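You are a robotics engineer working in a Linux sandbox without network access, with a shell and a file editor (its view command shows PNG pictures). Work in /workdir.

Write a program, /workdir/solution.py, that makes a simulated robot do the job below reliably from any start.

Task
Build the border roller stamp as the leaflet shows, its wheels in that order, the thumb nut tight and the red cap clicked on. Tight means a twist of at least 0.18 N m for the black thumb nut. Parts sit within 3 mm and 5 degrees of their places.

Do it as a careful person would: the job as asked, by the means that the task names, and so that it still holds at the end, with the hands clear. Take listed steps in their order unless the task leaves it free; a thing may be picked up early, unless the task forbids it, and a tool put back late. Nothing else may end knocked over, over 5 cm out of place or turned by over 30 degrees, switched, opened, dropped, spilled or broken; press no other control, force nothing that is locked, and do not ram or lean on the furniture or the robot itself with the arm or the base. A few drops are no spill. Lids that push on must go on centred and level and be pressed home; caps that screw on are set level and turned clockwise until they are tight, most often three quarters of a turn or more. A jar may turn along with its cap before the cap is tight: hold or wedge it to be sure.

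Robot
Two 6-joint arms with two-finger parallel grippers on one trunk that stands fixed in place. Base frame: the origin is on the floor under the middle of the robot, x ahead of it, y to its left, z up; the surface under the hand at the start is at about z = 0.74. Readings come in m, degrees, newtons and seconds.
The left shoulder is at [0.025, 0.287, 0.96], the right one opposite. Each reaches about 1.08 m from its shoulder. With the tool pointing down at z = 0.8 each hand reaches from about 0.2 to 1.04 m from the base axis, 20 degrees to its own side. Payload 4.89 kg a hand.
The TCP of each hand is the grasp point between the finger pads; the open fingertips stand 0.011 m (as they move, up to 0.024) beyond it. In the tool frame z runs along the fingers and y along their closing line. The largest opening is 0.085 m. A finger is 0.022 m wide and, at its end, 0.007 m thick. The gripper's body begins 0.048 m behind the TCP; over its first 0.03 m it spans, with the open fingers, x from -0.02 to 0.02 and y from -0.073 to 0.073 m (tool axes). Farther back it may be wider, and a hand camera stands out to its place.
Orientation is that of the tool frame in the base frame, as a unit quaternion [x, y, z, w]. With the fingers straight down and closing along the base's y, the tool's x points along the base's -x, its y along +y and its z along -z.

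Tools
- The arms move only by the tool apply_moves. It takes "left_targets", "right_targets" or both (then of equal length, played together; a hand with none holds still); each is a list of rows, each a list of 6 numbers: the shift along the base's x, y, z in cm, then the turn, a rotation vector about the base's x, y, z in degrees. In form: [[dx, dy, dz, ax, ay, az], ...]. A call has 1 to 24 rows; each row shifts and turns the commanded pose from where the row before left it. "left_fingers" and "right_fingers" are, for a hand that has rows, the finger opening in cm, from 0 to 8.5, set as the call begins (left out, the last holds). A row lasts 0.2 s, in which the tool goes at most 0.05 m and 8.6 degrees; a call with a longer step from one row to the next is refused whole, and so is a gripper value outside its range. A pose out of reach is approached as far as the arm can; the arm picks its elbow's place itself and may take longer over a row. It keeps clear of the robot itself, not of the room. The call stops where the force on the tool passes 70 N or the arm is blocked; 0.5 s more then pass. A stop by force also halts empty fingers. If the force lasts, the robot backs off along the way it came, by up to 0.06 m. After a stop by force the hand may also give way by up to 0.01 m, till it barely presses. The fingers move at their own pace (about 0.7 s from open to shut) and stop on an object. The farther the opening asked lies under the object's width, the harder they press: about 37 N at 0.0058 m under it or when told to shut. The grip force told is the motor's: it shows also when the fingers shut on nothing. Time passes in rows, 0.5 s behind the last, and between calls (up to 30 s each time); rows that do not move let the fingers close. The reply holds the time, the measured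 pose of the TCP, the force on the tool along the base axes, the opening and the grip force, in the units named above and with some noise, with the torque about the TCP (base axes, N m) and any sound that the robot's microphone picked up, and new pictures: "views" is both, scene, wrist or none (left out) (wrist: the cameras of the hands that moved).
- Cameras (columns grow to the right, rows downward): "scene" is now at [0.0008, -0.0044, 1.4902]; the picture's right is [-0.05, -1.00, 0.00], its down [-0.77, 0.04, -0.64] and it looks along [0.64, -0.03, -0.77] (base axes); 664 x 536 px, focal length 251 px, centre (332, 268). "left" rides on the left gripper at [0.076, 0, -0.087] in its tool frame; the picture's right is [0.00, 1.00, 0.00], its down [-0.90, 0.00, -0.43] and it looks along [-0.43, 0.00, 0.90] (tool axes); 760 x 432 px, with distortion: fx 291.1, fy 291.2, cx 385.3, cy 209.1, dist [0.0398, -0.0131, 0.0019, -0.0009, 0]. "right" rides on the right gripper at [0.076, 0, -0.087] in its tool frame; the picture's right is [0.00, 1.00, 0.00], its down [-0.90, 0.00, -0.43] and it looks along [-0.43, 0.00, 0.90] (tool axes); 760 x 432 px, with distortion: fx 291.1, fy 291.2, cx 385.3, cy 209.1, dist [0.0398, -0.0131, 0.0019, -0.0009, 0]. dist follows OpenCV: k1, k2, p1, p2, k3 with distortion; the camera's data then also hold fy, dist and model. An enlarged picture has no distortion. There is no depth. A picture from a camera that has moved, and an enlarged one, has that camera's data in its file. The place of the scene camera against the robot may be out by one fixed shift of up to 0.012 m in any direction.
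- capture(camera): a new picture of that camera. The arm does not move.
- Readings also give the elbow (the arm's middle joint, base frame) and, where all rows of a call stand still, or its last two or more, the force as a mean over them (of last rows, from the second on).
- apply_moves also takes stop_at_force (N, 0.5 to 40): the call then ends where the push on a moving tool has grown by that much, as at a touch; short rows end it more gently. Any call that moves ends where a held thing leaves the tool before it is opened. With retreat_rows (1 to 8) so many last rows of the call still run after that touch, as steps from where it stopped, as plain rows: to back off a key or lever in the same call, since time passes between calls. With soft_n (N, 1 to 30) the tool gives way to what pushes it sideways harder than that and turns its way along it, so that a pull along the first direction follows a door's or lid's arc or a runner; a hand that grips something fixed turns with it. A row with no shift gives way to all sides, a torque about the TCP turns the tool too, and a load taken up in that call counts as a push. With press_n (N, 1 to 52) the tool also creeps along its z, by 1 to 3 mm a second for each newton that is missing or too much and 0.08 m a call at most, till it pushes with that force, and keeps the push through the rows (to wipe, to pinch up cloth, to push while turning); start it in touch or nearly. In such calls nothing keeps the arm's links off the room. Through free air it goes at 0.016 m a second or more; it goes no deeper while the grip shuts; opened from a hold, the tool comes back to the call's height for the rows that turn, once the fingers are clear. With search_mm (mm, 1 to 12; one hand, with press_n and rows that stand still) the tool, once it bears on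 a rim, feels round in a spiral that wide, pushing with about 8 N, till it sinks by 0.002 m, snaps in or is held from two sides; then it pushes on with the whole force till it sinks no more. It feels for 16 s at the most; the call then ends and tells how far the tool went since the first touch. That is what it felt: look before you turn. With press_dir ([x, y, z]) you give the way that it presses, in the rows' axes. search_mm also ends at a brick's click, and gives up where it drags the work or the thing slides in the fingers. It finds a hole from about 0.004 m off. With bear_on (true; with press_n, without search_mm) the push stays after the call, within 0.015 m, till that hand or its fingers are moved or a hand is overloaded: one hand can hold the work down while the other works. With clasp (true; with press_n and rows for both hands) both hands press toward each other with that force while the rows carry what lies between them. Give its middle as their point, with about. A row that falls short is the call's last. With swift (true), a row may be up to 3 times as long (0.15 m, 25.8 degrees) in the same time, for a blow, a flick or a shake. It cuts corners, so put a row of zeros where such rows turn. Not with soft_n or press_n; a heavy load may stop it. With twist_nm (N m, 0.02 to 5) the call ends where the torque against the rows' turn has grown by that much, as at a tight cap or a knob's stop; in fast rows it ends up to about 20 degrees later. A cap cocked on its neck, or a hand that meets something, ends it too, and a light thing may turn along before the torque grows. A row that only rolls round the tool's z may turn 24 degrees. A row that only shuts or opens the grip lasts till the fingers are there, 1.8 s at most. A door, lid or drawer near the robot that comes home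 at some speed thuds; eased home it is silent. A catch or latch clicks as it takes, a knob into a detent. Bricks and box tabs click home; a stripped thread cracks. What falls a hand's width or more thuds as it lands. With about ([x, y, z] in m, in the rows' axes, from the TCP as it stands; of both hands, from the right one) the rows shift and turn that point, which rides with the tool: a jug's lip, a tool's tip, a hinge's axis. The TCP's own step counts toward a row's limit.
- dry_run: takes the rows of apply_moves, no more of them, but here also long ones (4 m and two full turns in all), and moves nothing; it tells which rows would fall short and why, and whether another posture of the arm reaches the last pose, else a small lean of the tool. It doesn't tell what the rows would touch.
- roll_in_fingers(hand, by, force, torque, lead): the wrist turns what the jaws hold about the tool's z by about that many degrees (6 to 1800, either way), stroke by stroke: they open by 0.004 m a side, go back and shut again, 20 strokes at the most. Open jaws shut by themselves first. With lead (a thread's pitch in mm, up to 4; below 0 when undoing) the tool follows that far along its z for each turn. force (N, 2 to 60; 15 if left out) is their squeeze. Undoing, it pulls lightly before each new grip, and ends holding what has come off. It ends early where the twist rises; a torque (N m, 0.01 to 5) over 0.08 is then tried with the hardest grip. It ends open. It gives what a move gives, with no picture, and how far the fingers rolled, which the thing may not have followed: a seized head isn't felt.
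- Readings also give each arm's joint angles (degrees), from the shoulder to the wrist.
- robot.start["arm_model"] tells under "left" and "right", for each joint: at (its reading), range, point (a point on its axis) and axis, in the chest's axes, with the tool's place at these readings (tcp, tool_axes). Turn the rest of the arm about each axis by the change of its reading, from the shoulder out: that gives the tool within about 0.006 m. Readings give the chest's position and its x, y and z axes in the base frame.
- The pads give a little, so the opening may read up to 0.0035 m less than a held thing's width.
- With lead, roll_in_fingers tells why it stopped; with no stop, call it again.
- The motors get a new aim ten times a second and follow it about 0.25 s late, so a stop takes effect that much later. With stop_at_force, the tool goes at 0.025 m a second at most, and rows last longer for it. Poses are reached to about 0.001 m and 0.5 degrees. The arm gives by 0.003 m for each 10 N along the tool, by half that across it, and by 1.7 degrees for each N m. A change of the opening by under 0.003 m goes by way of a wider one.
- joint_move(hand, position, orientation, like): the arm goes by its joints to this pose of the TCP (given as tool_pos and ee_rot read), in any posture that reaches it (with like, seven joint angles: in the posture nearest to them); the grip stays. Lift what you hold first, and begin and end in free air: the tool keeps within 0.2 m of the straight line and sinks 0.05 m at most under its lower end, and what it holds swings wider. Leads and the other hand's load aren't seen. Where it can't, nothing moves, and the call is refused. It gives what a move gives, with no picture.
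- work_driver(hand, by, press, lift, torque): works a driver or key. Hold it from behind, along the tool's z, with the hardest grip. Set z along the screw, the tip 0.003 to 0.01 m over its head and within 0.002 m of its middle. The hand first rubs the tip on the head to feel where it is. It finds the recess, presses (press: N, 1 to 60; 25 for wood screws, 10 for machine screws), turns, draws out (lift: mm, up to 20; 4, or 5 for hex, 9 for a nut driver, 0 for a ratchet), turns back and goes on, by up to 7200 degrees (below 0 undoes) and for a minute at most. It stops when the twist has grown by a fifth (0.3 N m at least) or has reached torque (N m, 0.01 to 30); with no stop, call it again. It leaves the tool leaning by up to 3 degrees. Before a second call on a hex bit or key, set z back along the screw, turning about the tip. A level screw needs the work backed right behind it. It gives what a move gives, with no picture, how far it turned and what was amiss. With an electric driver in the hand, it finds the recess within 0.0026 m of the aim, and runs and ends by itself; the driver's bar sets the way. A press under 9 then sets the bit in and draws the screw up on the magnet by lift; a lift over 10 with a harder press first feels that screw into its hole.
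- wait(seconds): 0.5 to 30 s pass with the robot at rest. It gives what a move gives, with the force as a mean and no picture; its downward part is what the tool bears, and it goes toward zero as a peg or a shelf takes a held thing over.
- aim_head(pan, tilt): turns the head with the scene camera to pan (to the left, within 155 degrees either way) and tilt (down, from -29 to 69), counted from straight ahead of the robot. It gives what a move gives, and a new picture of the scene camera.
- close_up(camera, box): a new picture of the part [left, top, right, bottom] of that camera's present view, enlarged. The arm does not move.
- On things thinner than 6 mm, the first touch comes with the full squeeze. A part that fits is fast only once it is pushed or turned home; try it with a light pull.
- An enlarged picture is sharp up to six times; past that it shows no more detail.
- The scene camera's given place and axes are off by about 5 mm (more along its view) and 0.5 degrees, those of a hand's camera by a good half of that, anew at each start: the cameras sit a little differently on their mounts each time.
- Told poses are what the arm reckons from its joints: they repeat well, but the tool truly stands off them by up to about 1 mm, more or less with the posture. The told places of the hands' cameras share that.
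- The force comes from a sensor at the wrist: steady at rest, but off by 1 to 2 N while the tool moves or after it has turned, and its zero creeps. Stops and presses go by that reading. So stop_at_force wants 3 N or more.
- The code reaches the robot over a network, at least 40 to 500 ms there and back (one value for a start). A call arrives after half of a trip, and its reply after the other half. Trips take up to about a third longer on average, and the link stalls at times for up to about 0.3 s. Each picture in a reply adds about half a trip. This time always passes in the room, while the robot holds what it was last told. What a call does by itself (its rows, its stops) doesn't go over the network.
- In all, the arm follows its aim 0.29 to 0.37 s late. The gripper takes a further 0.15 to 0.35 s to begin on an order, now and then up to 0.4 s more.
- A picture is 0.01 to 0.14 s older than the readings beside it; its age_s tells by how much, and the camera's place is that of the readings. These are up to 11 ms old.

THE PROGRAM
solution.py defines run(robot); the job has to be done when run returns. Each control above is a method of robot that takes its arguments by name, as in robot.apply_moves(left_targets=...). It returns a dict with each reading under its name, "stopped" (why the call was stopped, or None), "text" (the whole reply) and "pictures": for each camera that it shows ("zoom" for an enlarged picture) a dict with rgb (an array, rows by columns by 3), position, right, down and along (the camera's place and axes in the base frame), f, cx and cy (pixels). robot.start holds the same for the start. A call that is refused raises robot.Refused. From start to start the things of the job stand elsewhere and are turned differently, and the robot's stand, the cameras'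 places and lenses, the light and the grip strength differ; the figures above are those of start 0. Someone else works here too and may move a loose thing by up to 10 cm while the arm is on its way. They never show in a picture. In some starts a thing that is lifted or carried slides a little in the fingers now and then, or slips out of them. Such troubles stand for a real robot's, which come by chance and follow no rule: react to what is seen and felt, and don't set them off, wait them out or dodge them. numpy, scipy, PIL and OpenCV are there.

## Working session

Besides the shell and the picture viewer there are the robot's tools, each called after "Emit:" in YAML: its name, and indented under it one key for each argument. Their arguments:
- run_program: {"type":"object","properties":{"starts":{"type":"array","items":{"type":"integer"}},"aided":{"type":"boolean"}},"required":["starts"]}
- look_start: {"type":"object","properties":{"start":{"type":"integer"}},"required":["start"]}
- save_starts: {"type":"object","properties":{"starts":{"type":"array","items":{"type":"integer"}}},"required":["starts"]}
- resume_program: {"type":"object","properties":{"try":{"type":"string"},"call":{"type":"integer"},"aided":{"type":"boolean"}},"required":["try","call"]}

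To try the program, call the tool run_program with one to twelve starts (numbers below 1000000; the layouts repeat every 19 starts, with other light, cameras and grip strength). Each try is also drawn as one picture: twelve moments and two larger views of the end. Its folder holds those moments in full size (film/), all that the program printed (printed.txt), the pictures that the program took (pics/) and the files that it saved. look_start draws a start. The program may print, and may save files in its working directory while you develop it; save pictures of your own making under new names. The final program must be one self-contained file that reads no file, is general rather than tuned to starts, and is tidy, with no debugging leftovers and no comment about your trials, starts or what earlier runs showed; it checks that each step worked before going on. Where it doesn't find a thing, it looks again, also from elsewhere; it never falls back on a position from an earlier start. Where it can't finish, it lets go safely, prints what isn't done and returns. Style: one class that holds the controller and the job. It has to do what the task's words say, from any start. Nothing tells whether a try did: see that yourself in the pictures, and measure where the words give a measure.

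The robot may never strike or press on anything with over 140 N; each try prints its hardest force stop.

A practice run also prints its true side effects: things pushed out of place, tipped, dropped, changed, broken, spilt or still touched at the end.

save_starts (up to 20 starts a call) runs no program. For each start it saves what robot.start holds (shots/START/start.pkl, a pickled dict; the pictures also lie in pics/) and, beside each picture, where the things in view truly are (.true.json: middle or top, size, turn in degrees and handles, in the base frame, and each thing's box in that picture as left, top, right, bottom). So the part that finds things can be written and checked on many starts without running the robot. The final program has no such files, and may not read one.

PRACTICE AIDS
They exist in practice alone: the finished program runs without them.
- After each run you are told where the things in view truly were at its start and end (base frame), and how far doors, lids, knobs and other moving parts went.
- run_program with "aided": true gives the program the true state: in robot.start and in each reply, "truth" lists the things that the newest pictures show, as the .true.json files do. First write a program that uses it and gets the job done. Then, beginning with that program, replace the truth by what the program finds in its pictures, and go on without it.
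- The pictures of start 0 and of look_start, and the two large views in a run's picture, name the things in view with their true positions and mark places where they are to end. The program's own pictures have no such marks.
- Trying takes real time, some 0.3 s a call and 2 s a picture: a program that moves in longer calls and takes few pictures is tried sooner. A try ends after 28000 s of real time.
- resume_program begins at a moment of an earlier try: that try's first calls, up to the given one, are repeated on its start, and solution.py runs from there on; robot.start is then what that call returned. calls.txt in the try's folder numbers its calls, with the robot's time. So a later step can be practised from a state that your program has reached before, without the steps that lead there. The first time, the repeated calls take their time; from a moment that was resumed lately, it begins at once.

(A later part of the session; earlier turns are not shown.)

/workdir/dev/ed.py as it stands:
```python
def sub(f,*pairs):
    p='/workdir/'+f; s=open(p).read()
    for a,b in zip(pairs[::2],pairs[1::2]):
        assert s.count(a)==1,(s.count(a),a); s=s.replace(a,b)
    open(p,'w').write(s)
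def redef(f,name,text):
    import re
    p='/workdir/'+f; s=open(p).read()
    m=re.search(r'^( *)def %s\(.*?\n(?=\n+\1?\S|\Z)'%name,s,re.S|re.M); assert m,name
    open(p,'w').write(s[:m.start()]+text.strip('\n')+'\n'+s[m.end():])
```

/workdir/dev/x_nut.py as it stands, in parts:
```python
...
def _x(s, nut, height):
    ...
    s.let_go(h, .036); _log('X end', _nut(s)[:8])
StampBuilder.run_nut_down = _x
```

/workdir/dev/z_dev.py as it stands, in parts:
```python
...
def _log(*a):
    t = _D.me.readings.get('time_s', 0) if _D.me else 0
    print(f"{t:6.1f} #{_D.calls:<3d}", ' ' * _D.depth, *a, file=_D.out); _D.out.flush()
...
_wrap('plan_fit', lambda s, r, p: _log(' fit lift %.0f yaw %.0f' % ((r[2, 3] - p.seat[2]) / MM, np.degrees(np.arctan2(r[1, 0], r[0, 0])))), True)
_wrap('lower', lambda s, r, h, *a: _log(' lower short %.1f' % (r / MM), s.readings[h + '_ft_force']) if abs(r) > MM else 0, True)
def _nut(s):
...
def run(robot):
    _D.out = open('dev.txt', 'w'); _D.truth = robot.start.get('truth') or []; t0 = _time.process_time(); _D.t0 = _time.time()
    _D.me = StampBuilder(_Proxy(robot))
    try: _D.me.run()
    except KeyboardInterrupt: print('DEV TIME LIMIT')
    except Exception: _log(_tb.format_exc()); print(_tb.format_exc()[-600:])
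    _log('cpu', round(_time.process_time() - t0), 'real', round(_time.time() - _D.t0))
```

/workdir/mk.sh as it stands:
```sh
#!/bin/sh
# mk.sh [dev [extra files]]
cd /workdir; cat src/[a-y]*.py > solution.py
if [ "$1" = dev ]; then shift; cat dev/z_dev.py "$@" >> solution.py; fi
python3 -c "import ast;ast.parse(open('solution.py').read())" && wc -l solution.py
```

Emit:
run_program:
  starts: [19,1,2,3,4,24,6,7]
  aided: true

```text
start 19: the program ran to its end; ended at 228 s after 84 calls; force stops 0; side effects: roller green is still touched; picture: runs/010_start19/film.png
truly, at the start (base frame, m): roller stamp frame middle [0.505, -0.258, 0.8], turned -38.0 degrees; green stamp wheel middle [0.622, 0.195, 0.754], turned -32.0 degrees; white spacer ring middle [0.758, -0.082, 0.753], turned -173.0 degrees; pink stamp wheel middle [0.784, 0.26, 0.754], turned 173.0 degrees; white spacer ring middle [0.742, -0.044, 0.753], turned 22.0 degrees; yellow stamp wheel middle [0.667, -0.098, 0.754], turned -160.0 degrees; white spacer ring middle [0.681, -0.206, 0.753], turned -4.0 degrees; purple stamp wheel middle [0.864, 0.249, 0.751], turned -106.0 degrees; white spacer ring middle [0.748, -0.157, 0.753], turned -162.0 degrees; orange stamp wheel middle [0.563, -0.114, 0.754], turned -58.0 degrees; black ink roller middle [0.585, 0.106, 0.79], turned 169.0 degrees; steel bridge plate middle [0.774, -0.282, 0.759], turned -89.0 degrees; black thumb nut middle [0.671, -0.014, 0.756], turned 101.0 degrees; red axle cap middle [0.604, -0.021, 0.754], turned -150.0 degrees; roller project board middle [0.699, -0.069, 0.748], turned -89.0 degrees
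truly, at the end (base frame, m): roller stamp frame middle [0.496, -0.254, 0.793], turned -76.0 degrees; green stamp wheel middle [0.476, -0.175, 0.787], turned -109.0 degrees; white spacer ring middle [0.758, -0.082, 0.753], turned -173.0 degrees; pink stamp wheel middle [0.784, 0.26, 0.754], turned 173.0 degrees; white spacer ring middle [0.742, -0.044, 0.753], turned 22.0 degrees; yellow stamp wheel middle [0.667, -0.098, 0.754], turned -160.0 degrees; purple stamp wheel middle [0.864, 0.249, 0.751], turned -106.0 degrees; white spacer ring middle [0.748, -0.157, 0.753], turned -162.0 degrees; orange stamp wheel middle [0.563, -0.114, 0.754], turned -58.0 degrees; black ink roller middle [0.585, 0.106, 0.79], turned 169.0 degrees; steel bridge plate middle [0.774, -0.282, 0.759], turned -89.0 degrees; black thumb nut middle [0.671, -0.014, 0.756], turned 101.0 degrees; red axle cap middle [0.604, -0.021, 0.754], turned -150.0 degrees; roller project board middle [0.699, -0.069, 0.748], turned -89.0 degrees
 "solution.py", line 1624, in g
    try: r = f(self, *a, **k)
             ~^^^^^^^^^^^^^^^
  File "solution.py", line 1515, in install
    self.slide_on(part)
    ~~~~~~~~~~~~~^^^^^^
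  File "solution.py", line 1624, in g
    try: r = f(self, *a, **k)
             ~^^^^^^^^^^^^^^^
  File "solution.py", line 1399, in slide_on
    self.lower(hand, goal[2, 3] + MM, force=4)
    ~~~~~~~~~~^^^^^^^^^^^^^^^^^^^^^^^^^^^^^^^^
  File "solution.py", line 1633, in g
    if after: after(self, r, *a, **k)
              ~~~~~^^^^^^^^^^^^^^^^^^
TypeError: <lambda>() got an unexpected keyword argument 'force'

start 1: the program ran to its end; ended at 128 s after 59 calls; force stops 0; side effects: roller green is still touched; picture: runs/010_start1/film.png
truly, at the start (base frame, m): roller stamp frame middle [0.755, 0.028, 0.802], turned -89.0 degrees; green stamp wheel middle [0.414, 0.078, 0.745], turned -28.0 degrees; white spacer ring middle [0.708, -0.316, 0.753], turned 58.0 degrees; pink stamp wheel middle [0.707, 0.307, 0.754], turned -8.0 degrees; white spacer ring middle [0.664, -0.024, 0.753], turned -168.0 degrees; yellow stamp wheel middle [0.61, 0.065, 0.754], turned -165.0 degrees; white spacer ring middle [0.538, -0.02, 0.744], turned -146.0 degrees; purple stamp wheel middle [0.709, 0.408, 0.745], turned -60.0 degrees; white spacer ring middle [0.454, -0.219, 0.744], turned -147.0 degrees; orange stamp wheel middle [0.755, -0.128, 0.754], turned 46.0 degrees; black ink roller middle [0.775, 0.261, 0.79], turned 32.0 degrees; steel bridge plate middle [0.78, -0.23, 0.759], turned -90.0 degrees; black thumb nut middle [0.883, -0.286, 0.753], turned -94.0 degrees; red axle cap middle [0.686, -0.363, 0.745], turned -162.0 degrees; roller project board middle [0.71, -0.015, 0.748], turned -90.0 degrees
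truly, at the end (base frame, m): roller stamp frame middle [0.755, 0.028, 0.802], turned -88.0 degrees; green stamp wheel middle [0.752, 0.11, 0.796], turned -116.0 degrees; white spacer ring middle [0.708, -0.316, 0.753], turned 58.0 degrees; pink stamp wheel middle [0.707, 0.307, 0.754], turned -8.0 degrees; white spacer ring middle [0.664, -0.024, 0.753], turned -168.0 degrees; yellow stamp wheel middle [0.61, 0.065, 0.754], turned -165.0 degrees; white spacer ring middle [0.538, -0.02, 0.744], turned -146.0 degrees; purple stamp wheel middle [0.709, 0.408, 0.745], turned -60.0 degrees; white spacer ring middle [0.454, -0.219, 0.744], turned -147.0 degrees; orange stamp wheel middle [0.755, -0.128, 0.754], turned 46.0 degrees; black ink roller middle [0.775, 0.261, 0.79], turned 32.0 degrees; steel bridge plate middle [0.78, -0.23, 0.759], turned -90.0 degrees; black thumb nut middle [0.883, -0.286, 0.753], turned -94.0 degrees; red axle cap middle [0.686, -0.363, 0.745], turned -162.0 degrees; roller project board middle [0.71, -0.015, 0.748], turned -90.0 degrees; roller stamp leaflet middle [0.985, -0.015, 0.873], turned -90.0 degrees
 "solution.py", line 1624, in g
    try: r = f(self, *a, **k)
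             ~^^^^^^^^^^^^^^^
  File "solution.py", line 1515, in install
    self.slide_on(part)
    ~~~~~~~~~~~~~^^^^^^
  File "solution.py", line 1624, in g
    try: r = f(self, *a, **k)
             ~^^^^^^^^^^^^^^^
  File "solution.py", line 1399, in slide_on
    self.lower(hand, goal[2, 3] + MM, force=4)
    ~~~~~~~~~~^^^^^^^^^^^^^^^^^^^^^^^^^^^^^^^^
  File "solution.py", line 1633, in g
    if after: after(self, r, *a, **k)
              ~~~~~^^^^^^^^^^^^^^^^^^
TypeError: <lambda>() got an unexpected keyword argument 'force'

start 2: the program ran to its end; ended at 142 s after 58 calls; force stops 0; side effects: roller green is still touched; picture: runs/010_start2/film.png
truly, at the start (base frame, m): roller stamp frame middle [0.635, 0.137, 0.802], turned -175.0 degrees; green stamp wheel middle [0.53, 0.003, 0.745], turned -155.0 degrees; white spacer ring middle [0.522, -0.12, 0.744], turned -66.0 degrees; pink stamp wheel middle [0.626, -0.142, 0.754], turned -65.0 degrees; white spacer ring middle [0.733, -0.116, 0.753], turned 34.0 degrees; yellow stamp wheel middle [0.779, 0.331, 0.745], turned -20.0 degrees; white spacer ring middle [0.657, -0.071, 0.753], turned 6.0 degrees; purple stamp wheel middle [0.716, 0.058, 0.754], turned -101.0 degrees; white spacer ring middle [0.902, -0.078, 0.753], turned -156.0 degrees; orange stamp wheel middle [0.738, 0.232, 0.754], turned -180.0 degrees; black ink roller middle [0.775, -0.045, 0.79], turned -157.0 degrees; steel bridge plate middle [0.83, -0.28, 0.759], turned -90.0 degrees; black thumb nut middle [0.773, -0.27, 0.756], turned -142.0 degrees; red axle cap middle [0.753, -0.006, 0.754], turned -173.0 degrees; roller project board middle [0.76, -0.065, 0.748], turned -90.0 degrees
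truly, at the end (base frame, m): roller stamp frame middle [0.635, 0.137, 0.802], turned -175.0 degrees; green stamp wheel middle [0.716, 0.144, 0.797], turned -149.0 degrees; white spacer ring middle [0.522, -0.12, 0.744], turned -66.0 degrees; pink stamp wheel middle [0.626, -0.142, 0.754], turned -65.0 degrees; white spacer ring middle [0.733, -0.116, 0.753], turned 34.0 degrees; yellow stamp wheel middle [0.779, 0.331, 0.745], turned -20.0 degrees; white spacer ring middle [0.657, -0.071, 0.753], turned 6.0 degrees; purple stamp wheel middle [0.716, 0.058, 0.754], turned -101.0 degrees; white spacer ring middle [0.902, -0.078, 0.753], turned -156.0 degrees; orange stamp wheel middle [0.738, 0.232, 0.754], turned 180.0 degrees; black ink roller middle [0.775, -0.045, 0.79], turned -157.0 degrees; steel bridge plate middle [0.83, -0.28, 0.759], turned -90.0 degrees; black thumb nut middle [0.773, -0.27, 0.756], turned -142.0 degrees; red axle cap middle [0.753, -0.006, 0.754], turned -173.0 degrees; roller project board middle [0.76, -0.065, 0.748], turned -90.0 degrees; roller stamp leaflet middle [1.04, -0.039, 0.873], turned -91.0 degrees
 "solution.py", line 1624, in g
    try: r = f(self, *a, **k)
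             ~^^^^^^^^^^^^^^^
  File "solution.py", line 1515, in install
    self.slide_on(part)
    ~~~~~~~~~~~~~^^^^^^
  File "solution.py", line 1624, in g
    try: r = f(self, *a, **k)
             ~^^^^^^^^^^^^^^^
  File "solution.py", line 1399, in slide_on
    self.lower(hand, goal[2, 3] + MM, force=4)
    ~~~~~~~~~~^^^^^^^^^^^^^^^^^^^^^^^^^^^^^^^^
  File "solution.py", line 1633, in g
    if after: after(self, r, *a, **k)
              ~~~~~^^^^^^^^^^^^^^^^^^
TypeError: <lambda>() got an unexpected keyword argument 'force'

start 3: the program ran to its end; ended at 159 s after 61 calls; force stops 0; side effects: roller green is still touched; picture: runs/010_start3/film.png
truly, at the start (base frame, m): roller stamp frame middle [0.624, 0.073, 0.802], turned -81.0 degrees; green stamp wheel middle [0.447, 0.244, 0.753], turned -15.0 degrees; white spacer ring middle [0.57, -0.086, 0.753], turned -136.0 degrees; pink stamp wheel middle [0.52, -0.007, 0.754], turned -61.0 degrees; white spacer ring middle [0.446, -0.051, 0.75], turned -97.0 degrees; yellow stamp wheel middle [0.583, 0.463, 0.745], turned 160.0 degrees; white spacer ring middle [0.468, 0.114, 0.753], turned 172.0 degrees; purple stamp wheel middle [0.548, 0.338, 0.754], turned -130.0 degrees; white spacer ring middle [0.456, -0.092, 0.753], turned -110.0 degrees; orange stamp wheel middle [0.52, 0.221, 0.754], turned 8.0 degrees; black ink roller middle [0.745, 0.163, 0.79], turned 125.0 degrees; steel bridge plate middle [0.68, -0.13, 0.759], turned -90.0 degrees; black thumb nut middle [0.615, -0.199, 0.756], turned 161.0 degrees; red axle cap middle [0.522, -0.229, 0.754], turned 61.0 degrees; roller project board middle [0.61, 0.085, 0.748], turned -90.0 degrees; roller stamp leaflet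 middle [0.884, 0.034, 0.873], turned -91.0 degrees
truly, at the end (base frame, m): roller stamp frame middle [0.625, 0.068, 0.802], turned -80.0 degrees; green stamp wheel middle [0.61, 0.148, 0.793], turned -101.0 degrees; white spacer ring middle [0.57, -0.086, 0.753], turned -136.0 degrees; pink stamp wheel middle [0.52, -0.007, 0.754], turned -61.0 degrees; white spacer ring middle [0.446, -0.051, 0.75], turned -97.0 degrees; yellow stamp wheel middle [0.583, 0.463, 0.745], turned 160.0 degrees; white spacer ring middle [0.468, 0.114, 0.753], turned 172.0 degrees; purple stamp wheel middle [0.548, 0.338, 0.754], turned -130.0 degrees; white spacer ring middle [0.456, -0.092, 0.753], turned -110.0 degrees; orange stamp wheel middle [0.52, 0.221, 0.754], turned 8.0 degrees; black ink roller middle [0.745, 0.163, 0.79], turned 125.0 degrees; steel bridge plate middle [0.68, -0.13, 0.759], turned -90.0 degrees; black thumb nut middle [0.615, -0.199, 0.756], turned 161.0 degrees; red axle cap middle [0.522, -0.229, 0.754], turned 61.0 degrees; roller project board middle [0.61, 0.085, 0.748], turned -90.0 degrees; roller stamp leaflet middle [0.884, 0.034, 0.873], turned -91.0 degrees
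 "solution.py", line 1624, in g
    try: r = f(self, *a, **k)
             ~^^^^^^^^^^^^^^^
  File "solution.py", line 1515, in install
    self.slide_on(part)
    ~~~~~~~~~~~~~^^^^^^
  File "solution.py", line 1624, in g
    try: r = f(self, *a, **k)
             ~^^^^^^^^^^^^^^^
  File "solution.py", line 1399, in slide_on
    self.lower(hand, goal[2, 3] + MM, force=4)
    ~~~~~~~~~~^^^^^^^^^^^^^^^^^^^^^^^^^^^^^^^^
  File "solution.py", line 1633, in g
    if after: after(self, r, *a, **k)
              ~~~~~^^^^^^^^^^^^^^^^^^
TypeError: <lambda>() got an unexpected keyword argument 'force'

start 4: the program ran to its end; ended at 124 s after 57 calls; force stops 0; side effects: roller green is still touched; picture: runs/010_start4/film.png
truly, at the start (base frame, m): roller stamp frame middle [0.64, -0.086, 0.802], turned -90.0 degrees; green stamp wheel middle [0.709, -0.049, 0.754], turned -69.0 degrees; white spacer ring middle [0.529, -0.106, 0.753], turned 156.0 degrees; pink stamp wheel middle [0.531, 0.139, 0.754], turned -66.0 degrees; white spacer ring middle [0.744, -0.112, 0.753], turned 93.0 degrees; yellow stamp wheel middle [0.679, 0.12, 0.754], turned -165.0 degrees; white spacer ring middle [0.636, 0.047, 0.753], turned -20.0 degrees; purple stamp wheel middle [0.536, -0.013, 0.754], turned -54.0 degrees; white spacer ring middle [0.771, -0.207, 0.753], turned 20.0 degrees; orange stamp wheel middle [0.608, 0.335, 0.745], turned 162.0 degrees; black ink roller middle [0.815, 0.317, 0.781], turned 102.0 degrees; steel bridge plate middle [0.73, -0.28, 0.759], turned -90.0 degrees; black thumb nut middle [0.785, -0.325, 0.756], turned -86.0 degrees; red axle cap middle [0.365, -0.261, 0.745], turned 43.0 degrees; roller project board middle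 [0.66, -0.065, 0.748], turned -90.0 degrees
truly, at the end (base frame, m): roller stamp frame middle [0.64, -0.086, 0.802], turned -90.0 degrees; green stamp wheel middle [0.64, -0.005, 0.795], turned -99.0 degrees; white spacer ring middle [0.529, -0.106, 0.753], turned 156.0 degrees; pink stamp wheel middle [0.531, 0.139, 0.754], turned -66.0 degrees; white spacer ring middle [0.744, -0.112, 0.753], turned 93.0 degrees; yellow stamp wheel middle [0.679, 0.12, 0.754], turned -165.0 degrees; white spacer ring middle [0.636, 0.047, 0.753], turned -20.0 degrees; purple stamp wheel middle [0.536, -0.013, 0.754], turned -54.0 degrees; white spacer ring middle [0.771, -0.207, 0.753], turned 20.0 degrees; orange stamp wheel middle [0.608, 0.335, 0.745], turned 162.0 degrees; black ink roller middle [0.815, 0.317, 0.781], turned 102.0 degrees; steel bridge plate middle [0.73, -0.28, 0.759], turned -90.0 degrees; black thumb nut middle [0.785, -0.325, 0.756], turned -86.0 degrees; red axle cap middle [0.365, -0.261, 0.745], turned 43.0 degrees; roller project board middle [0.66, -0.065, 0.748], turned -90.0 degrees; roller stamp leaflet middle [0.935, -0.065, 0.873], turned -90.0 degrees
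 "solution.py", line 1624, in g
    try: r = f(self, *a, **k)
             ~^^^^^^^^^^^^^^^
  File "solution.py", line 1515, in install
    self.slide_on(part)
    ~~~~~~~~~~~~~^^^^^^
  File "solution.py", line 1624, in g
    try: r = f(self, *a, **k)
             ~^^^^^^^^^^^^^^^
  File "solution.py", line 1399, in slide_on
    self.lower(hand, goal[2, 3] + MM, force=4)
    ~~~~~~~~~~^^^^^^^^^^^^^^^^^^^^^^^^^^^^^^^^
  File "solution.py", line 1633, in g
    if after: after(self, r, *a, **k)
              ~~~~~^^^^^^^^^^^^^^^^^^
TypeError: <lambda>() got an unexpected keyword argument 'force'

start 24: the program ran to its end; ended at 163 s after 60 calls; force stops 0; side effects: roller green is still touched; picture: runs/010_start24/film.png
truly, at the start (base frame, m): roller stamp frame middle [0.678, -0.032, 0.802], turned 106.0 degrees; green stamp wheel middle [0.536, 0.029, 0.745], turned 41.0 degrees; white spacer ring middle [0.596, -0.098, 0.751], turned 109.0 degrees; pink stamp wheel middle [0.847, -0.03, 0.754], turned 6.0 degrees; white spacer ring middle [0.905, -0.184, 0.753], turned 8.0 degrees; yellow stamp wheel middle [0.902, 0.194, 0.754], turned -77.0 degrees; white spacer ring middle [0.619, -0.359, 0.753], turned 23.0 degrees; purple stamp wheel middle [0.708, 0.165, 0.754], turned 95.0 degrees; white spacer ring middle [0.699, -0.202, 0.753], turned -84.0 degrees; orange stamp wheel middle [0.503, 0.148, 0.745], turned -131.0 degrees; black ink roller middle [0.734, 0.229, 0.79], turned -19.0 degrees; steel bridge plate middle [0.83, -0.28, 0.759], turned -90.0 degrees; black thumb nut middle [0.816, -0.126, 0.756], turned -17.0 degrees; roller project board middle [0.76, -0.065, 0.748], turned -90.0 degrees
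truly, at the end (base frame, m): roller stamp frame middle [0.682, -0.033, 0.802], turned 103.0 degrees; green stamp wheel middle [0.7, -0.113, 0.797], turned -33.0 degrees; white spacer ring middle [0.596, -0.098, 0.751], turned 109.0 degrees; pink stamp wheel middle [0.847, -0.03, 0.754], turned 6.0 degrees; white spacer ring middle [0.905, -0.184, 0.753], turned 8.0 degrees; yellow stamp wheel middle [0.902, 0.194, 0.754], turned -77.0 degrees; white spacer ring middle [0.619, -0.359, 0.753], turned 23.0 degrees; purple stamp wheel middle [0.708, 0.165, 0.754], turned 95.0 degrees; white spacer ring middle [0.699, -0.202, 0.753], turned -84.0 degrees; orange stamp wheel middle [0.503, 0.148, 0.745], turned -131.0 degrees; black ink roller middle [0.734, 0.229, 0.79], turned -19.0 degrees; steel bridge plate middle [0.83, -0.28, 0.759], turned -90.0 degrees; black thumb nut middle [0.816, -0.126, 0.756], turned -17.0 degrees; red axle cap middle [0.839, -0.079, 0.754], turned -96.0 degrees; roller project board middle [0.76, -0.065, 0.748], turned -90.0 degrees; roller stamp leaflet middle [1.039, -0.072, 0.873], turned -89.0 degrees
 "solution.py", line 1624, in g
    try: r = f(self, *a, **k)
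             ~^^^^^^^^^^^^^^^
  File "solution.py", line 1515, in install
    self.slide_on(part)
    ~~~~~~~~~~~~~^^^^^^
  File "solution.py", line 1624, in g
    try: r = f(self, *a, **k)
             ~^^^^^^^^^^^^^^^
  File "solution.py", line 1399, in slide_on
    self.lower(hand, goal[2, 3] + MM, force=4)
    ~~~~~~~~~~^^^^^^^^^^^^^^^^^^^^^^^^^^^^^^^^
  File "solution.py", line 1633, in g
    if after: after(self, r, *a, **k)
              ~~~~~^^^^^^^^^^^^^^^^^^
TypeError: <lambda>() got an unexpected keyword argument 'force'

start 6: the program ran to its end; ended at 176 s after 71 calls; force stops 0; side effects: roller green is still touched; picture: runs/010_start6/film.png
truly, at the start (base frame, m): roller stamp frame middle [0.664, -0.037, 0.802], turned 46.0 degrees; green stamp wheel middle [0.747, 0.291, 0.754], turned -117.0 degrees; white spacer ring middle [0.527, -0.167, 0.744], turned 108.0 degrees; pink stamp wheel middle [0.895, 0.0, 0.754], turned 72.0 degrees; white spacer ring middle [0.769, -0.306, 0.753], turned -103.0 degrees; yellow stamp wheel middle [0.769, 0.212, 0.754], turned -76.0 degrees; white spacer ring middle [0.91, -0.243, 0.753], turned 41.0 degrees; purple stamp wheel middle [0.937, 0.269, 0.75], turned -92.0 degrees; white spacer ring middle [0.625, -0.167, 0.753], turned -120.0 degrees; orange stamp wheel middle [0.596, 0.142, 0.753], turned -90.0 degrees; black ink roller middle [0.822, 0.105, 0.79], turned 18.0 degrees; steel bridge plate middle [0.83, -0.23, 0.759], turned -90.0 degrees; black thumb nut middle [0.845, -0.311, 0.756], turned 112.0 degrees; red axle cap middle [0.893, -0.072, 0.754], turned -13.0 degrees; roller project board middle [0.76, -0.015, 0.748], turned -90.0 degrees
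truly, at the end (base frame, m): roller stamp frame middle [0.675, -0.026, 0.802], turned 60.0 degrees; green stamp wheel middle [0.634, -0.097, 0.794], turned -57.0 degrees; white spacer ring middle [0.527, -0.167, 0.744], turned 108.0 degrees; pink stamp wheel middle [0.895, 0.0, 0.754], turned 72.0 degrees; white spacer ring middle [0.769, -0.306, 0.753], turned -103.0 degrees; yellow stamp wheel middle [0.769, 0.212, 0.754], turned -76.0 degrees; white spacer ring middle [0.91, -0.243, 0.753], turned 41.0 degrees; purple stamp wheel middle [0.937, 0.269, 0.75], turned -92.0 degrees; orange stamp wheel middle [0.596, 0.142, 0.753], turned -90.0 degrees; black ink roller middle [0.822, 0.105, 0.79], turned 18.0 degrees; steel bridge plate middle [0.83, -0.23, 0.759], turned -90.0 degrees; black thumb nut middle [0.845, -0.311, 0.756], turned 112.0 degrees; red axle cap middle [0.893, -0.072, 0.754], turned -13.0 degrees; roller project board middle [0.76, -0.015, 0.748], turned -90.0 degrees; roller stamp leaflet middle [1.035, -0.015, 0.873], turned -90.0 degrees
 "solution.py", line 1624, in g
    try: r = f(self, *a, **k)
             ~^^^^^^^^^^^^^^^
  File "solution.py", line 1515, in install
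    self.slide_on(part)
    ~~~~~~~~~~~~~^^^^^^
  File "solution.py", line 1624, in g
    try: r = f(self, *a, **k)
             ~^^^^^^^^^^^^^^^
  File "solution.py", line 1399, in slide_on
    self.lower(hand, goal[2, 3] + MM, force=4)
    ~~~~~~~~~~^^^^^^^^^^^^^^^^^^^^^^^^^^^^^^^^
  File "solution.py", line 1633, in g
    if after: after(self, r, *a, **k)
              ~~~~~^^^^^^^^^^^^^^^^^^
TypeError: <lambda>() got an unexpected keyword argument 'force'

start 7: the program ran to its end; ended at 155 s after 61 calls; force stops 0; side effects: roller green is still touched; picture: runs/010_start7/film.png
truly, at the start (base frame, m): roller stamp frame middle [0.584, -0.101, 0.802], turned -61.0 degrees; green stamp wheel middle [0.488, 0.126, 0.751], turned -5.0 degrees; white spacer ring middle [0.496, -0.387, 0.75], turned 69.0 degrees; pink stamp wheel middle [0.552, 0.29, 0.751], turned 61.0 degrees; white spacer ring middle [0.72, -0.149, 0.753], turned 31.0 degrees; yellow stamp wheel middle [0.665, 0.049, 0.754], turned 165.0 degrees; white spacer ring middle [0.432, -0.17, 0.744], turned -7.0 degrees; purple stamp wheel middle [0.79, 0.184, 0.754], turned 167.0 degrees; white spacer ring middle [0.637, -0.383, 0.753], turned -177.0 degrees; orange stamp wheel middle [0.749, -0.031, 0.754], turned 84.0 degrees; black ink roller middle [0.669, 0.208, 0.79], turned -137.0 degrees; steel bridge plate middle [0.73, -0.28, 0.759], turned -90.0 degrees; black thumb nut middle [0.567, 0.049, 0.756], turned -66.0 degrees; red axle cap middle [0.741, 0.077, 0.754], turned -52.0 degrees; roller project board middle [0.66, -0.065, 0.748], turned -90.0 degrees
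truly, at the end (base frame, m): roller stamp frame middle [0.583, -0.105, 0.802], turned -62.0 degrees; green stamp wheel middle [0.545, -0.033, 0.795], turned -44.0 degrees; white spacer ring middle [0.495, -0.387, 0.75], turned 69.0 degrees; pink stamp wheel middle [0.552, 0.29, 0.751], turned 61.0 degrees; yellow stamp wheel middle [0.665, 0.049, 0.754], turned 166.0 degrees; white spacer ring middle [0.432, -0.17, 0.744], turned -7.0 degrees; purple stamp wheel middle [0.79, 0.184, 0.754], turned 167.0 degrees; white spacer ring middle [0.637, -0.383, 0.753], turned -177.0 degrees; black ink roller middle [0.669, 0.208, 0.79], turned -137.0 degrees; steel bridge plate middle [0.73, -0.28, 0.759], turned -90.0 degrees; black thumb nut middle [0.567, 0.049, 0.756], turned -66.0 degrees; red axle cap middle [0.741, 0.077, 0.754], turned -51.0 degrees; roller project board middle [0.66, -0.065, 0.748], turned -90.0 degrees; roller stamp leaflet middle [0.935, -0.065, 0.873], turned -90.0 degrees
 "solution.py", line 1624, in g
    try: r = f(self, *a, **k)
             ~^^^^^^^^^^^^^^^
  File "solution.py", line 1515, in install
    self.slide_on(part)
    ~~~~~~~~~~~~~^^^^^^
  File "solution.py", line 1624, in g
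    try: r = f(self, *a, **k)
             ~^^^^^^^^^^^^^^^
  File "solution.py", line 1399, in slide_on
    self.lower(hand, goal[2, 3] + MM, force=4)
    ~~~~~~~~~~^^^^^^^^^^^^^^^^^^^^^^^^^^^^^^^^
  File "solution.py", line 1633, in g
    if after: after(self, r, *a, **k)
              ~~~~~^^^^^^^^^^^^^^^^^^
TypeError: <lambda>() got an unexpected keyword argument 'force'
```

```bash
cd /workdir; python3 - <<'E'
import sys; sys.path.insert(0,'dev')
from ed import *
sub('dev/z_dev.py',"        if after: after(self, r, *a, **k)\n","        try: after and after(self, r, *a, **k)\n        except Exception as e: _log('LOGBUG', name, repr(e))\n","lambda s, r, h, *a: _log(' lower","lambda s, r, h, *a, **k: _log(' lower","print(_tb.format_exc()[-600:])","print(_tb.format_exc()[-150:])")
sub('dev/x_nut.py',"StampBuilder.run_nut_down = _x","def _y(*a):\n    try: _x(*a)\n    except Exception: _log(_tb.format_exc())\nStampBuilder.run_nut_down = _y")
E
./mk.sh dev dev/x_nut.py; sed -n '/prepare_frame/,/install/p' runs/010_start19/dev.txt | cut -c1-130; for s in 1 2 3 4 24 6 7 19; do echo $s $(sed -n '/slide_on/,/!!/p' runs/010_start$s/dev.txt | grep -E "grip|frame sup|short" | sed -E 's/.*(grip \[[^]]*\]).*(ERR.*\]).*/\1 \2/; s/.*frame sup.*(ERR.*\]).*/F \1/; s/.*(short [^ ]*).*/\1/'); done
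```

```text
1721 solution.py
 125.2 #50   prepare_frame
 125.2 #50     plan right lean,pitch,aside,shy,narrow [ 4.  0. -0. -0.  0.]
 140.8 #54     = at [ 506. -258.  800.] tilt 4.4 yaw -38.6 ERR [ 1.3  0.5 -0.4] tt 4 sup 0.87
 140.8 #54    pick frame
 140.8 #54      plan right lean,pitch,aside,shy,narrow [ 4.  0. -0. -0.  0.]
 146.8 #57      = at [ 506. -258.  800.] tilt 4.4 yaw -38.6 ERR [ 1.3  0.3 -0.3] tt 4 sup 0.87
 146.8 #57      plan right lean,pitch,aside,shy,narrow [ 4.  0. -0. -0.  0.]
 156.7 #59      refresh frame True 1 sup 0.81 at [ 506. -258.  800.] tilt 4.4 yaw -38.6 ERR [ 1.2  0.2 -0.3] tt 4
 162.2 #61     held right 0.0259 34.2 [-18.21  -0.   -25.77]
 162.2 #61    set_down
 173.9 #67     = at [ 495. -253.  793.] tilt 0.0 yaw -75.0 ERR [-0.3  1.   0.1] tt 0 sup 0.72
 173.9 #67   install green wheel
1 grip [-0.38 0.01 18.66] ERR [-0. -1. -1.3] F ERR [-0.4 -0.5 0.1]
2 grip [-0.35 0.39 19.43] ERR [-1.1 0.5 -1.4] F ERR [-1. 0.3 0.1]
3 grip [-0.67 -0.01 19.09] ERR [-0.7 0.7 -0.3] F ERR [-0.6 -0.8 0.1] short 7.9 short -1.2
4 grip [ 0.76 -0.22 17.01] ERR [-0.2 -0.2 0.4] F ERR [-0.1 -0.4 0.1]
24 grip [-0.1 0.88 17.82] ERR [ 1.3 0.8 -0.6] F ERR [0. 1.7 0.1] short 5.4 short -1.2
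6 grip [-1.16 -0.35 16.17] ERR [ 0.3 -0.3 1.4] F ERR [-0.1 -0.3 0.1]
7 grip [-0.67 -1.15 16.24] ERR [-0.8 -0.3 0. ] F ERR [-0.3 -0.9 0.1] short 5.0
19 grip [-1.32 -0.45 16.69] ERR [-0.4 -2.3 1. ] F ERR [-0.1 -1.8 0.1] short 6.0
```

Emit:
run_program:
  starts: [19,1,2,3,4,24,6,7]
  aided: true

```text
start 19: the program ran to its end; ended at 1457 s after 506 calls; force stops 0; side effects: roller frame is still touched; roller nut is still touched; picture: runs/011_start19/film.png
truly, at the start (base frame, m): roller stamp frame middle [0.505, -0.258, 0.8], turned -38.0 degrees; green stamp wheel middle [0.622, 0.195, 0.754], turned -32.0 degrees; white spacer ring middle [0.758, -0.082, 0.753], turned -173.0 degrees; pink stamp wheel middle [0.784, 0.26, 0.754], turned 173.0 degrees; white spacer ring middle [0.742, -0.044, 0.753], turned 22.0 degrees; yellow stamp wheel middle [0.667, -0.098, 0.754], turned -160.0 degrees; white spacer ring middle [0.681, -0.206, 0.753], turned -4.0 degrees; purple stamp wheel middle [0.864, 0.249, 0.751], turned -106.0 degrees; white spacer ring middle [0.748, -0.157, 0.753], turned -162.0 degrees; orange stamp wheel middle [0.563, -0.114, 0.754], turned -58.0 degrees; black ink roller middle [0.585, 0.106, 0.79], turned 169.0 degrees; steel bridge plate middle [0.774, -0.282, 0.759], turned -89.0 degrees; black thumb nut middle [0.671, -0.014, 0.756], turned 101.0 degrees; red axle cap middle [0.604, -0.021, 0.754], turned -150.0 degrees; roller project board middle [0.699, -0.069, 0.748], turned -89.0 degrees
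truly, at the end (base frame, m): roller stamp frame middle [0.493, -0.264, 0.793], turned -78.0 degrees; green stamp wheel middle [0.476, -0.185, 0.75], turned -111.0 degrees; pink stamp wheel middle [0.476, -0.185, 0.768], turned 93.0 degrees; yellow stamp wheel middle [0.476, -0.185, 0.786], turned 123.0 degrees; purple stamp wheel middle [0.476, -0.184, 0.803], turned 176.0 degrees; orange stamp wheel middle [0.476, -0.184, 0.821], turned -137.0 degrees; black ink roller middle [0.484, -0.223, 0.786], turned 164.0 degrees; steel bridge plate middle [0.48, -0.203, 0.831], turned -79.0 degrees; black thumb nut middle [0.476, -0.184, 0.84], turned 77.0 degrees; red axle cap middle [0.604, -0.021, 0.754], turned -150.0 degrees; roller project board middle [0.699, -0.069, 0.748], turned -89.0 degrees
Trying again: the yellow wheel has moved.
Trying again: the yellow wheel is not where it was seen.
Trying again: the bridge is not where it was seen.
Trying again: the bridge is not where it was seen.
Trying again: the bridge is not where it was seen.
Trying again: the bridge is not where it was seen.
Trying again: the bridge is not where it was seen.
Trying again: the bridge is not where it was seen.
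Trying again: the bridge is not where it was seen.
DEV TIME LIMIT

start 1: the program ran to its end; ended at 849 s after 316 calls; force stops 0; side effects: none; picture: runs/011_start1/film.png
truly, at the start (base frame, m): roller stamp frame middle [0.755, 0.028, 0.802], turned -89.0 degrees; green stamp wheel middle [0.414, 0.078, 0.745], turned -28.0 degrees; white spacer ring middle [0.708, -0.316, 0.753], turned 58.0 degrees; pink stamp wheel middle [0.707, 0.307, 0.754], turned -8.0 degrees; white spacer ring middle [0.664, -0.024, 0.753], turned -168.0 degrees; yellow stamp wheel middle [0.61, 0.065, 0.754], turned -165.0 degrees; white spacer ring middle [0.538, -0.02, 0.744], turned -146.0 degrees; purple stamp wheel middle [0.709, 0.408, 0.745], turned -60.0 degrees; white spacer ring middle [0.454, -0.219, 0.744], turned -147.0 degrees; orange stamp wheel middle [0.755, -0.128, 0.754], turned 46.0 degrees; black ink roller middle [0.775, 0.261, 0.79], turned 32.0 degrees; steel bridge plate middle [0.78, -0.23, 0.759], turned -90.0 degrees; black thumb nut middle [0.883, -0.286, 0.753], turned -94.0 degrees; red axle cap middle [0.686, -0.363, 0.745], turned -162.0 degrees; roller project board middle [0.71, -0.015, 0.748], turned -90.0 degrees
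truly, at the end (base frame, m): roller stamp frame middle [0.749, 0.024, 0.802], turned -95.0 degrees; green stamp wheel middle [0.756, 0.106, 0.759], turned -122.0 degrees; pink stamp wheel middle [0.757, 0.105, 0.777], turned -101.0 degrees; yellow stamp wheel middle [0.757, 0.106, 0.794], turned -171.0 degrees; purple stamp wheel middle [0.757, 0.105, 0.812], turned -65.0 degrees; orange stamp wheel middle [0.757, 0.106, 0.83], turned 40.0 degrees; black ink roller middle [0.753, 0.066, 0.795], turned 116.0 degrees; steel bridge plate middle [0.78, -0.23, 0.759], turned -90.0 degrees; black thumb nut middle [0.883, -0.286, 0.753], turned -94.0 degrees; red axle cap middle [0.686, -0.363, 0.745], turned -162.0 degrees
Trying again: the bridge is not where it was seen.
Trying again: the bridge is not where it was seen.
Trying again: the bridge is not where it was seen.
Trying again: the bridge is not where it was seen.
Trying again: the bridge is not where it was seen.
Trying again: the bridge is not where it was seen.
Trying again: the bridge is not where it was seen.
Trying again: the bridge is not where it was seen.
Trying again: the bridge is not where it was seen.
Stopped, as the bridge is not where it was seen. Not fitted: bridge, nut, red cap.

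start 2: the program ran to its end; ended at 1043 s after 348 calls; force stops 0; side effects: none; picture: runs/011_start2/film.png
truly, at the start (base frame, m): roller stamp frame middle [0.635, 0.137, 0.802], turned -175.0 degrees; green stamp wheel middle [0.53, 0.003, 0.745], turned -155.0 degrees; white spacer ring middle [0.522, -0.12, 0.744], turned -66.0 degrees; pink stamp wheel middle [0.626, -0.142, 0.754], turned -65.0 degrees; white spacer ring middle [0.733, -0.116, 0.753], turned 34.0 degrees; yellow stamp wheel middle [0.779, 0.331, 0.745], turned -20.0 degrees; white spacer ring middle [0.657, -0.071, 0.753], turned 6.0 degrees; purple stamp wheel middle [0.716, 0.058, 0.754], turned -101.0 degrees; white spacer ring middle [0.902, -0.078, 0.753], turned -156.0 degrees; orange stamp wheel middle [0.738, 0.232, 0.754], turned -180.0 degrees; black ink roller middle [0.775, -0.045, 0.79], turned -157.0 degrees; steel bridge plate middle [0.83, -0.28, 0.759], turned -90.0 degrees; black thumb nut middle [0.773, -0.27, 0.756], turned -142.0 degrees; red axle cap middle [0.753, -0.006, 0.754], turned -173.0 degrees; roller project board middle [0.76, -0.065, 0.748], turned -90.0 degrees
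truly, at the end (base frame, m): roller stamp frame middle [0.635, 0.137, 0.802], turned -175.0 degrees; green stamp wheel middle [0.716, 0.144, 0.759], turned -150.0 degrees; pink stamp wheel middle [0.716, 0.144, 0.777], turned -76.0 degrees; yellow stamp wheel middle [0.716, 0.144, 0.794], turned -16.0 degrees; purple stamp wheel middle [0.716, 0.143, 0.812], turned -141.0 degrees; orange stamp wheel middle [0.716, 0.143, 0.83], turned 155.0 degrees; black ink roller middle [0.775, -0.045, 0.79], turned -157.0 degrees; steel bridge plate middle [0.83, -0.28, 0.759], turned -90.0 degrees; black thumb nut middle [0.773, -0.27, 0.756], turned -142.0 degrees; red axle cap middle [0.753, -0.006, 0.754], turned -173.0 degrees
Trying again: the spacer has moved.
Trying again: the spacer is not where it was seen.
Trying again: the frame is not where it was seen.
Trying again: the frame is not where it was seen.
Trying again: the frame is not where it was seen.
Trying again: the frame is not where it was seen.
Trying again: the frame is not where it was seen.
Trying again: the frame is not where it was seen.
Trying again: the frame is not where it was seen.
Trying again: the frame is not where it was seen.
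Trying again: the frame is not where it was seen.
Stopped, as the frame is not where it was seen. Not fitted: roller, bridge, nut, red cap.

start 3: the program ran to its end; ended at 1097 s after 516 calls; force stops 0; side effects: none; picture: runs/011_start3/film.png
truly, at the start (base frame, m): roller stamp frame middle [0.624, 0.073, 0.802], turned -81.0 degrees; green stamp wheel middle [0.447, 0.244, 0.753], turned -15.0 degrees; white spacer ring middle [0.57, -0.086, 0.753], turned -136.0 degrees; pink stamp wheel middle [0.52, -0.007, 0.754], turned -61.0 degrees; white spacer ring middle [0.446, -0.051, 0.75], turned -97.0 degrees; yellow stamp wheel middle [0.583, 0.463, 0.745], turned 160.0 degrees; white spacer ring middle [0.468, 0.114, 0.753], turned 172.0 degrees; purple stamp wheel middle [0.548, 0.338, 0.754], turned -130.0 degrees; white spacer ring middle [0.456, -0.092, 0.753], turned -110.0 degrees; orange stamp wheel middle [0.52, 0.221, 0.754], turned 8.0 degrees; black ink roller middle [0.745, 0.163, 0.79], turned 125.0 degrees; steel bridge plate middle [0.68, -0.13, 0.759], turned -90.0 degrees; black thumb nut middle [0.615, -0.199, 0.756], turned 161.0 degrees; red axle cap middle [0.522, -0.229, 0.754], turned 61.0 degrees; roller project board middle [0.61, 0.085, 0.748], turned -90.0 degrees; roller stamp leaflet middle [0.884, 0.034, 0.873], turned -91.0 degrees
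truly, at the end (base frame, m): roller stamp frame middle [0.625, 0.073, 0.802], turned -81.0 degrees; green stamp wheel middle [0.613, 0.153, 0.759], turned -105.0 degrees; pink stamp wheel middle [0.612, 0.153, 0.777], turned -70.0 degrees; yellow stamp wheel middle [0.613, 0.153, 0.794], turned -164.0 degrees; purple stamp wheel middle [0.613, 0.153, 0.812], turned 149.0 degrees; orange stamp wheel middle [0.613, 0.153, 0.83], turned 1.0 degrees; black ink roller middle [0.618, 0.114, 0.795], turned 119.0 degrees; steel bridge plate middle [0.615, 0.134, 0.84], turned -82.0 degrees; black thumb nut middle [0.612, 0.153, 0.849], turned 45.0 degrees; red axle cap middle [0.618, 0.114, 0.848], turned -22.0 degrees
Trying again: the green wheel has moved.
Trying again: the green wheel is not where it was seen.
Trying again: the right hand does not get over the green wheel.
Trying again: the spacer has moved.
Trying again: the spacer has moved.
Trying again: the spacer slipped out of the fingers.
Trying again: the left arm was stopped in row 1 (left hand): the held thing left the tool; the commanded pose is now the measured one.
Trying again: the red cap must be gripped anew.
The stamp is built: the thumb nut is tight and the cap has clicked on.

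start 4: the program ran to its end; ended at 838 s after 325 calls; force stops 0; side effects: none; picture: runs/011_start4/film.png
truly, at the start (base frame, m): roller stamp frame middle [0.64, -0.086, 0.802], turned -90.0 degrees; green stamp wheel middle [0.709, -0.049, 0.754], turned -69.0 degrees; white spacer ring middle [0.529, -0.106, 0.753], turned 156.0 degrees; pink stamp wheel middle [0.531, 0.139, 0.754], turned -66.0 degrees; white spacer ring middle [0.744, -0.112, 0.753], turned 93.0 degrees; yellow stamp wheel middle [0.679, 0.12, 0.754], turned -165.0 degrees; white spacer ring middle [0.636, 0.047, 0.753], turned -20.0 degrees; purple stamp wheel middle [0.536, -0.013, 0.754], turned -54.0 degrees; white spacer ring middle [0.771, -0.207, 0.753], turned 20.0 degrees; orange stamp wheel middle [0.608, 0.335, 0.745], turned 162.0 degrees; black ink roller middle [0.815, 0.317, 0.781], turned 102.0 degrees; steel bridge plate middle [0.73, -0.28, 0.759], turned -90.0 degrees; black thumb nut middle [0.785, -0.325, 0.756], turned -86.0 degrees; red axle cap middle [0.365, -0.261, 0.745], turned 43.0 degrees; roller project board middle [0.66, -0.065, 0.748], turned -90.0 degrees
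truly, at the end (base frame, m): roller stamp frame middle [0.64, -0.086, 0.802], turned -93.0 degrees; green stamp wheel middle [0.644, -0.004, 0.759], turned -100.0 degrees; pink stamp wheel middle [0.643, -0.005, 0.777], turned -161.0 degrees; yellow stamp wheel middle [0.643, -0.005, 0.794], turned -170.0 degrees; purple stamp wheel middle [0.644, -0.005, 0.812], turned -59.0 degrees; orange stamp wheel middle [0.644, -0.005, 0.83], turned -110.0 degrees; black ink roller middle [0.642, -0.044, 0.795], turned 98.0 degrees; steel bridge plate middle [0.73, -0.28, 0.759], turned -90.0 degrees; black thumb nut middle [0.785, -0.325, 0.756], turned -86.0 degrees; red axle cap middle [0.365, -0.261, 0.745], turned 43.0 degrees
Trying again: the spacer has moved.
Trying again: the spacer is not where it was seen.
Trying again: the bridge is not where it was seen.
Trying again: the bridge is not where it was seen.
Trying again: the bridge is not where it was seen.
Trying again: the bridge is not where it was seen.
Trying again: the bridge is not where it was seen.
Trying again: the left hand does not get over the bridge.
Trying again: the bridge is not where it was seen.
Trying again: the bridge is not where it was seen.
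Trying again: the bridge is not where it was seen.
Stopped, as the bridge is not where it was seen. Not fitted: bridge, nut, red cap.

start 24: the program ran to its end; ended at 944 s after 334 calls; force stops 0; side effects: none; picture: runs/011_start24/film.png
truly, at the start (base frame, m): roller stamp frame middle [0.678, -0.032, 0.802], turned 106.0 degrees; green stamp wheel middle [0.536, 0.029, 0.745], turned 41.0 degrees; white spacer ring middle [0.596, -0.098, 0.751], turned 109.0 degrees; pink stamp wheel middle [0.847, -0.03, 0.754], turned 6.0 degrees; white spacer ring middle [0.905, -0.184, 0.753], turned 8.0 degrees; yellow stamp wheel middle [0.902, 0.194, 0.754], turned -77.0 degrees; white spacer ring middle [0.619, -0.359, 0.753], turned 23.0 degrees; purple stamp wheel middle [0.708, 0.165, 0.754], turned 95.0 degrees; white spacer ring middle [0.699, -0.202, 0.753], turned -84.0 degrees; orange stamp wheel middle [0.503, 0.148, 0.745], turned -131.0 degrees; black ink roller middle [0.734, 0.229, 0.79], turned -19.0 degrees; steel bridge plate middle [0.83, -0.28, 0.759], turned -90.0 degrees; black thumb nut middle [0.816, -0.126, 0.756], turned -17.0 degrees; roller project board middle [0.76, -0.065, 0.748], turned -90.0 degrees
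truly, at the end (base frame, m): roller stamp frame middle [0.682, -0.037, 0.802], turned 103.0 degrees; green stamp wheel middle [0.701, -0.117, 0.759], turned -38.0 degrees; pink stamp wheel middle [0.701, -0.116, 0.777], turned 6.0 degrees; yellow stamp wheel middle [0.7, -0.117, 0.794], turned -155.0 degrees; purple stamp wheel middle [0.701, -0.117, 0.812], turned -177.0 degrees; orange stamp wheel middle [0.7, -0.117, 0.83], turned 151.0 degrees; black ink roller middle [0.692, -0.077, 0.795], turned -21.0 degrees; steel bridge plate middle [0.83, -0.28, 0.759], turned -90.0 degrees; black thumb nut middle [0.816, -0.126, 0.756], turned -17.0 degrees; red axle cap middle [0.839, -0.079, 0.754], turned -96.0 degrees
Trying again: the spacer has moved.
Trying again: the spacer is not where it was seen.
Trying again: the bridge is not where it was seen.
Trying again: the bridge is not where it was seen.
Trying again: the bridge is not where it was seen.
Trying again: the bridge is not where it was seen.
Trying again: the bridge is not where it was seen.
Trying again: the bridge is not where it was seen.
Trying again: the bridge is not where it was seen.
Trying again: the bridge is not where it was seen.
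Trying again: the bridge is not where it was seen.
Stopped, as the bridge is not where it was seen. Not fitted: bridge, nut, red cap.

start 6: the program ran to its end; ended at 943 s after 328 calls; force stops 0; side effects: none; picture: runs/011_start6/film.png
truly, at the start (base frame, m): roller stamp frame middle [0.664, -0.037, 0.802], turned 46.0 degrees; green stamp wheel middle [0.747, 0.291, 0.754], turned -117.0 degrees; white spacer ring middle [0.527, -0.167, 0.744], turned 108.0 degrees; pink stamp wheel middle [0.895, 0.0, 0.754], turned 72.0 degrees; white spacer ring middle [0.769, -0.306, 0.753], turned -103.0 degrees; yellow stamp wheel middle [0.769, 0.212, 0.754], turned -76.0 degrees; white spacer ring middle [0.91, -0.243, 0.753], turned 41.0 degrees; purple stamp wheel middle [0.937, 0.269, 0.75], turned -92.0 degrees; white spacer ring middle [0.625, -0.167, 0.753], turned -120.0 degrees; orange stamp wheel middle [0.596, 0.142, 0.753], turned -90.0 degrees; black ink roller middle [0.822, 0.105, 0.79], turned 18.0 degrees; steel bridge plate middle [0.83, -0.23, 0.759], turned -90.0 degrees; black thumb nut middle [0.845, -0.311, 0.756], turned 112.0 degrees; red axle cap middle [0.893, -0.072, 0.754], turned -13.0 degrees; roller project board middle [0.76, -0.015, 0.748], turned -90.0 degrees
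truly, at the end (base frame, m): roller stamp frame middle [0.675, -0.026, 0.802], turned 60.0 degrees; green stamp wheel middle [0.634, -0.097, 0.759], turned -56.0 degrees; pink stamp wheel middle [0.634, -0.097, 0.777], turned 87.0 degrees; yellow stamp wheel middle [0.634, -0.097, 0.794], turned -16.0 degrees; purple stamp wheel middle [0.634, -0.097, 0.812], turned -20.0 degrees; orange stamp wheel middle [0.633, -0.097, 0.83], turned -67.0 degrees; black ink roller middle [0.654, -0.062, 0.795], turned 17.0 degrees; steel bridge plate middle [0.83, -0.23, 0.759], turned -90.0 degrees; black thumb nut middle [0.845, -0.311, 0.756], turned 112.0 degrees; red axle cap middle [0.893, -0.072, 0.754], turned -13.0 degrees
Trying again: the bridge is not where it was seen.
Trying again: the bridge is not where it was seen.
Trying again: the bridge is not where it was seen.
Trying again: the bridge is not where it was seen.
Trying again: the bridge is not where it was seen.
Trying again: the bridge is not where it was seen.
Trying again: the bridge is not where it was seen.
Trying again: the bridge is not where it was seen.
Trying again: the bridge is not where it was seen.
Stopped, as the bridge is not where it was seen. Not fitted: bridge, nut, red cap.

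start 7: the program ran to its end; ended at 537 s after 248 calls; force stops 0; side effects: none; picture: runs/011_start7/film.png
truly, at the start (base frame, m): roller stamp frame middle [0.584, -0.101, 0.802], turned -61.0 degrees; green stamp wheel middle [0.488, 0.126, 0.751], turned -5.0 degrees; white spacer ring middle [0.496, -0.387, 0.75], turned 69.0 degrees; pink stamp wheel middle [0.552, 0.29, 0.751], turned 61.0 degrees; white spacer ring middle [0.72, -0.149, 0.753], turned 31.0 degrees; yellow stamp wheel middle [0.665, 0.049, 0.754], turned 165.0 degrees; white spacer ring middle [0.432, -0.17, 0.744], turned -7.0 degrees; purple stamp wheel middle [0.79, 0.184, 0.754], turned 167.0 degrees; white spacer ring middle [0.637, -0.383, 0.753], turned -177.0 degrees; orange stamp wheel middle [0.749, -0.031, 0.754], turned 84.0 degrees; black ink roller middle [0.669, 0.208, 0.79], turned -137.0 degrees; steel bridge plate middle [0.73, -0.28, 0.759], turned -90.0 degrees; black thumb nut middle [0.567, 0.049, 0.756], turned -66.0 degrees; red axle cap middle [0.741, 0.077, 0.754], turned -52.0 degrees; roller project board middle [0.66, -0.065, 0.748], turned -90.0 degrees
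truly, at the end (base frame, m): roller stamp frame middle [0.585, -0.103, 0.802], turned -60.0 degrees; green stamp wheel middle [0.545, -0.032, 0.759], turned -39.0 degrees; white spacer ring middle [0.495, -0.387, 0.75], turned 69.0 degrees; pink stamp wheel middle [0.544, -0.032, 0.777], turned 94.0 degrees; yellow stamp wheel middle [0.544, -0.032, 0.795], turned 165.0 degrees; purple stamp wheel middle [0.545, -0.032, 0.813], turned 107.0 degrees; orange stamp wheel middle [0.749, -0.031, 0.754], turned 84.0 degrees; black ink roller middle [0.669, 0.208, 0.79], turned -137.0 degrees; steel bridge plate middle [0.73, -0.28, 0.759], turned -90.0 degrees; black thumb nut middle [0.567, 0.049, 0.756], turned -66.0 degrees; red axle cap middle [0.741, 0.077, 0.754], turned -51.0 degrees
Trying again: the right arm does not get to its place.
Trying again: the right arm does not get to its place.
Trying again: the left hand does not get over the spacer.
Trying again: the right arm does not get to its place.
Trying again: the right arm does not get to its place.
Trying again: the left hand does not get over the spacer.
Trying again: the right arm does not get to its place.
Trying again: the right arm does not get to its place.
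Trying again: the right arm does not get to its place.
Stopped, as the right arm does not get to its place. Not fitted: spacer, orange wheel, roller, bridge, nut, red cap.
```

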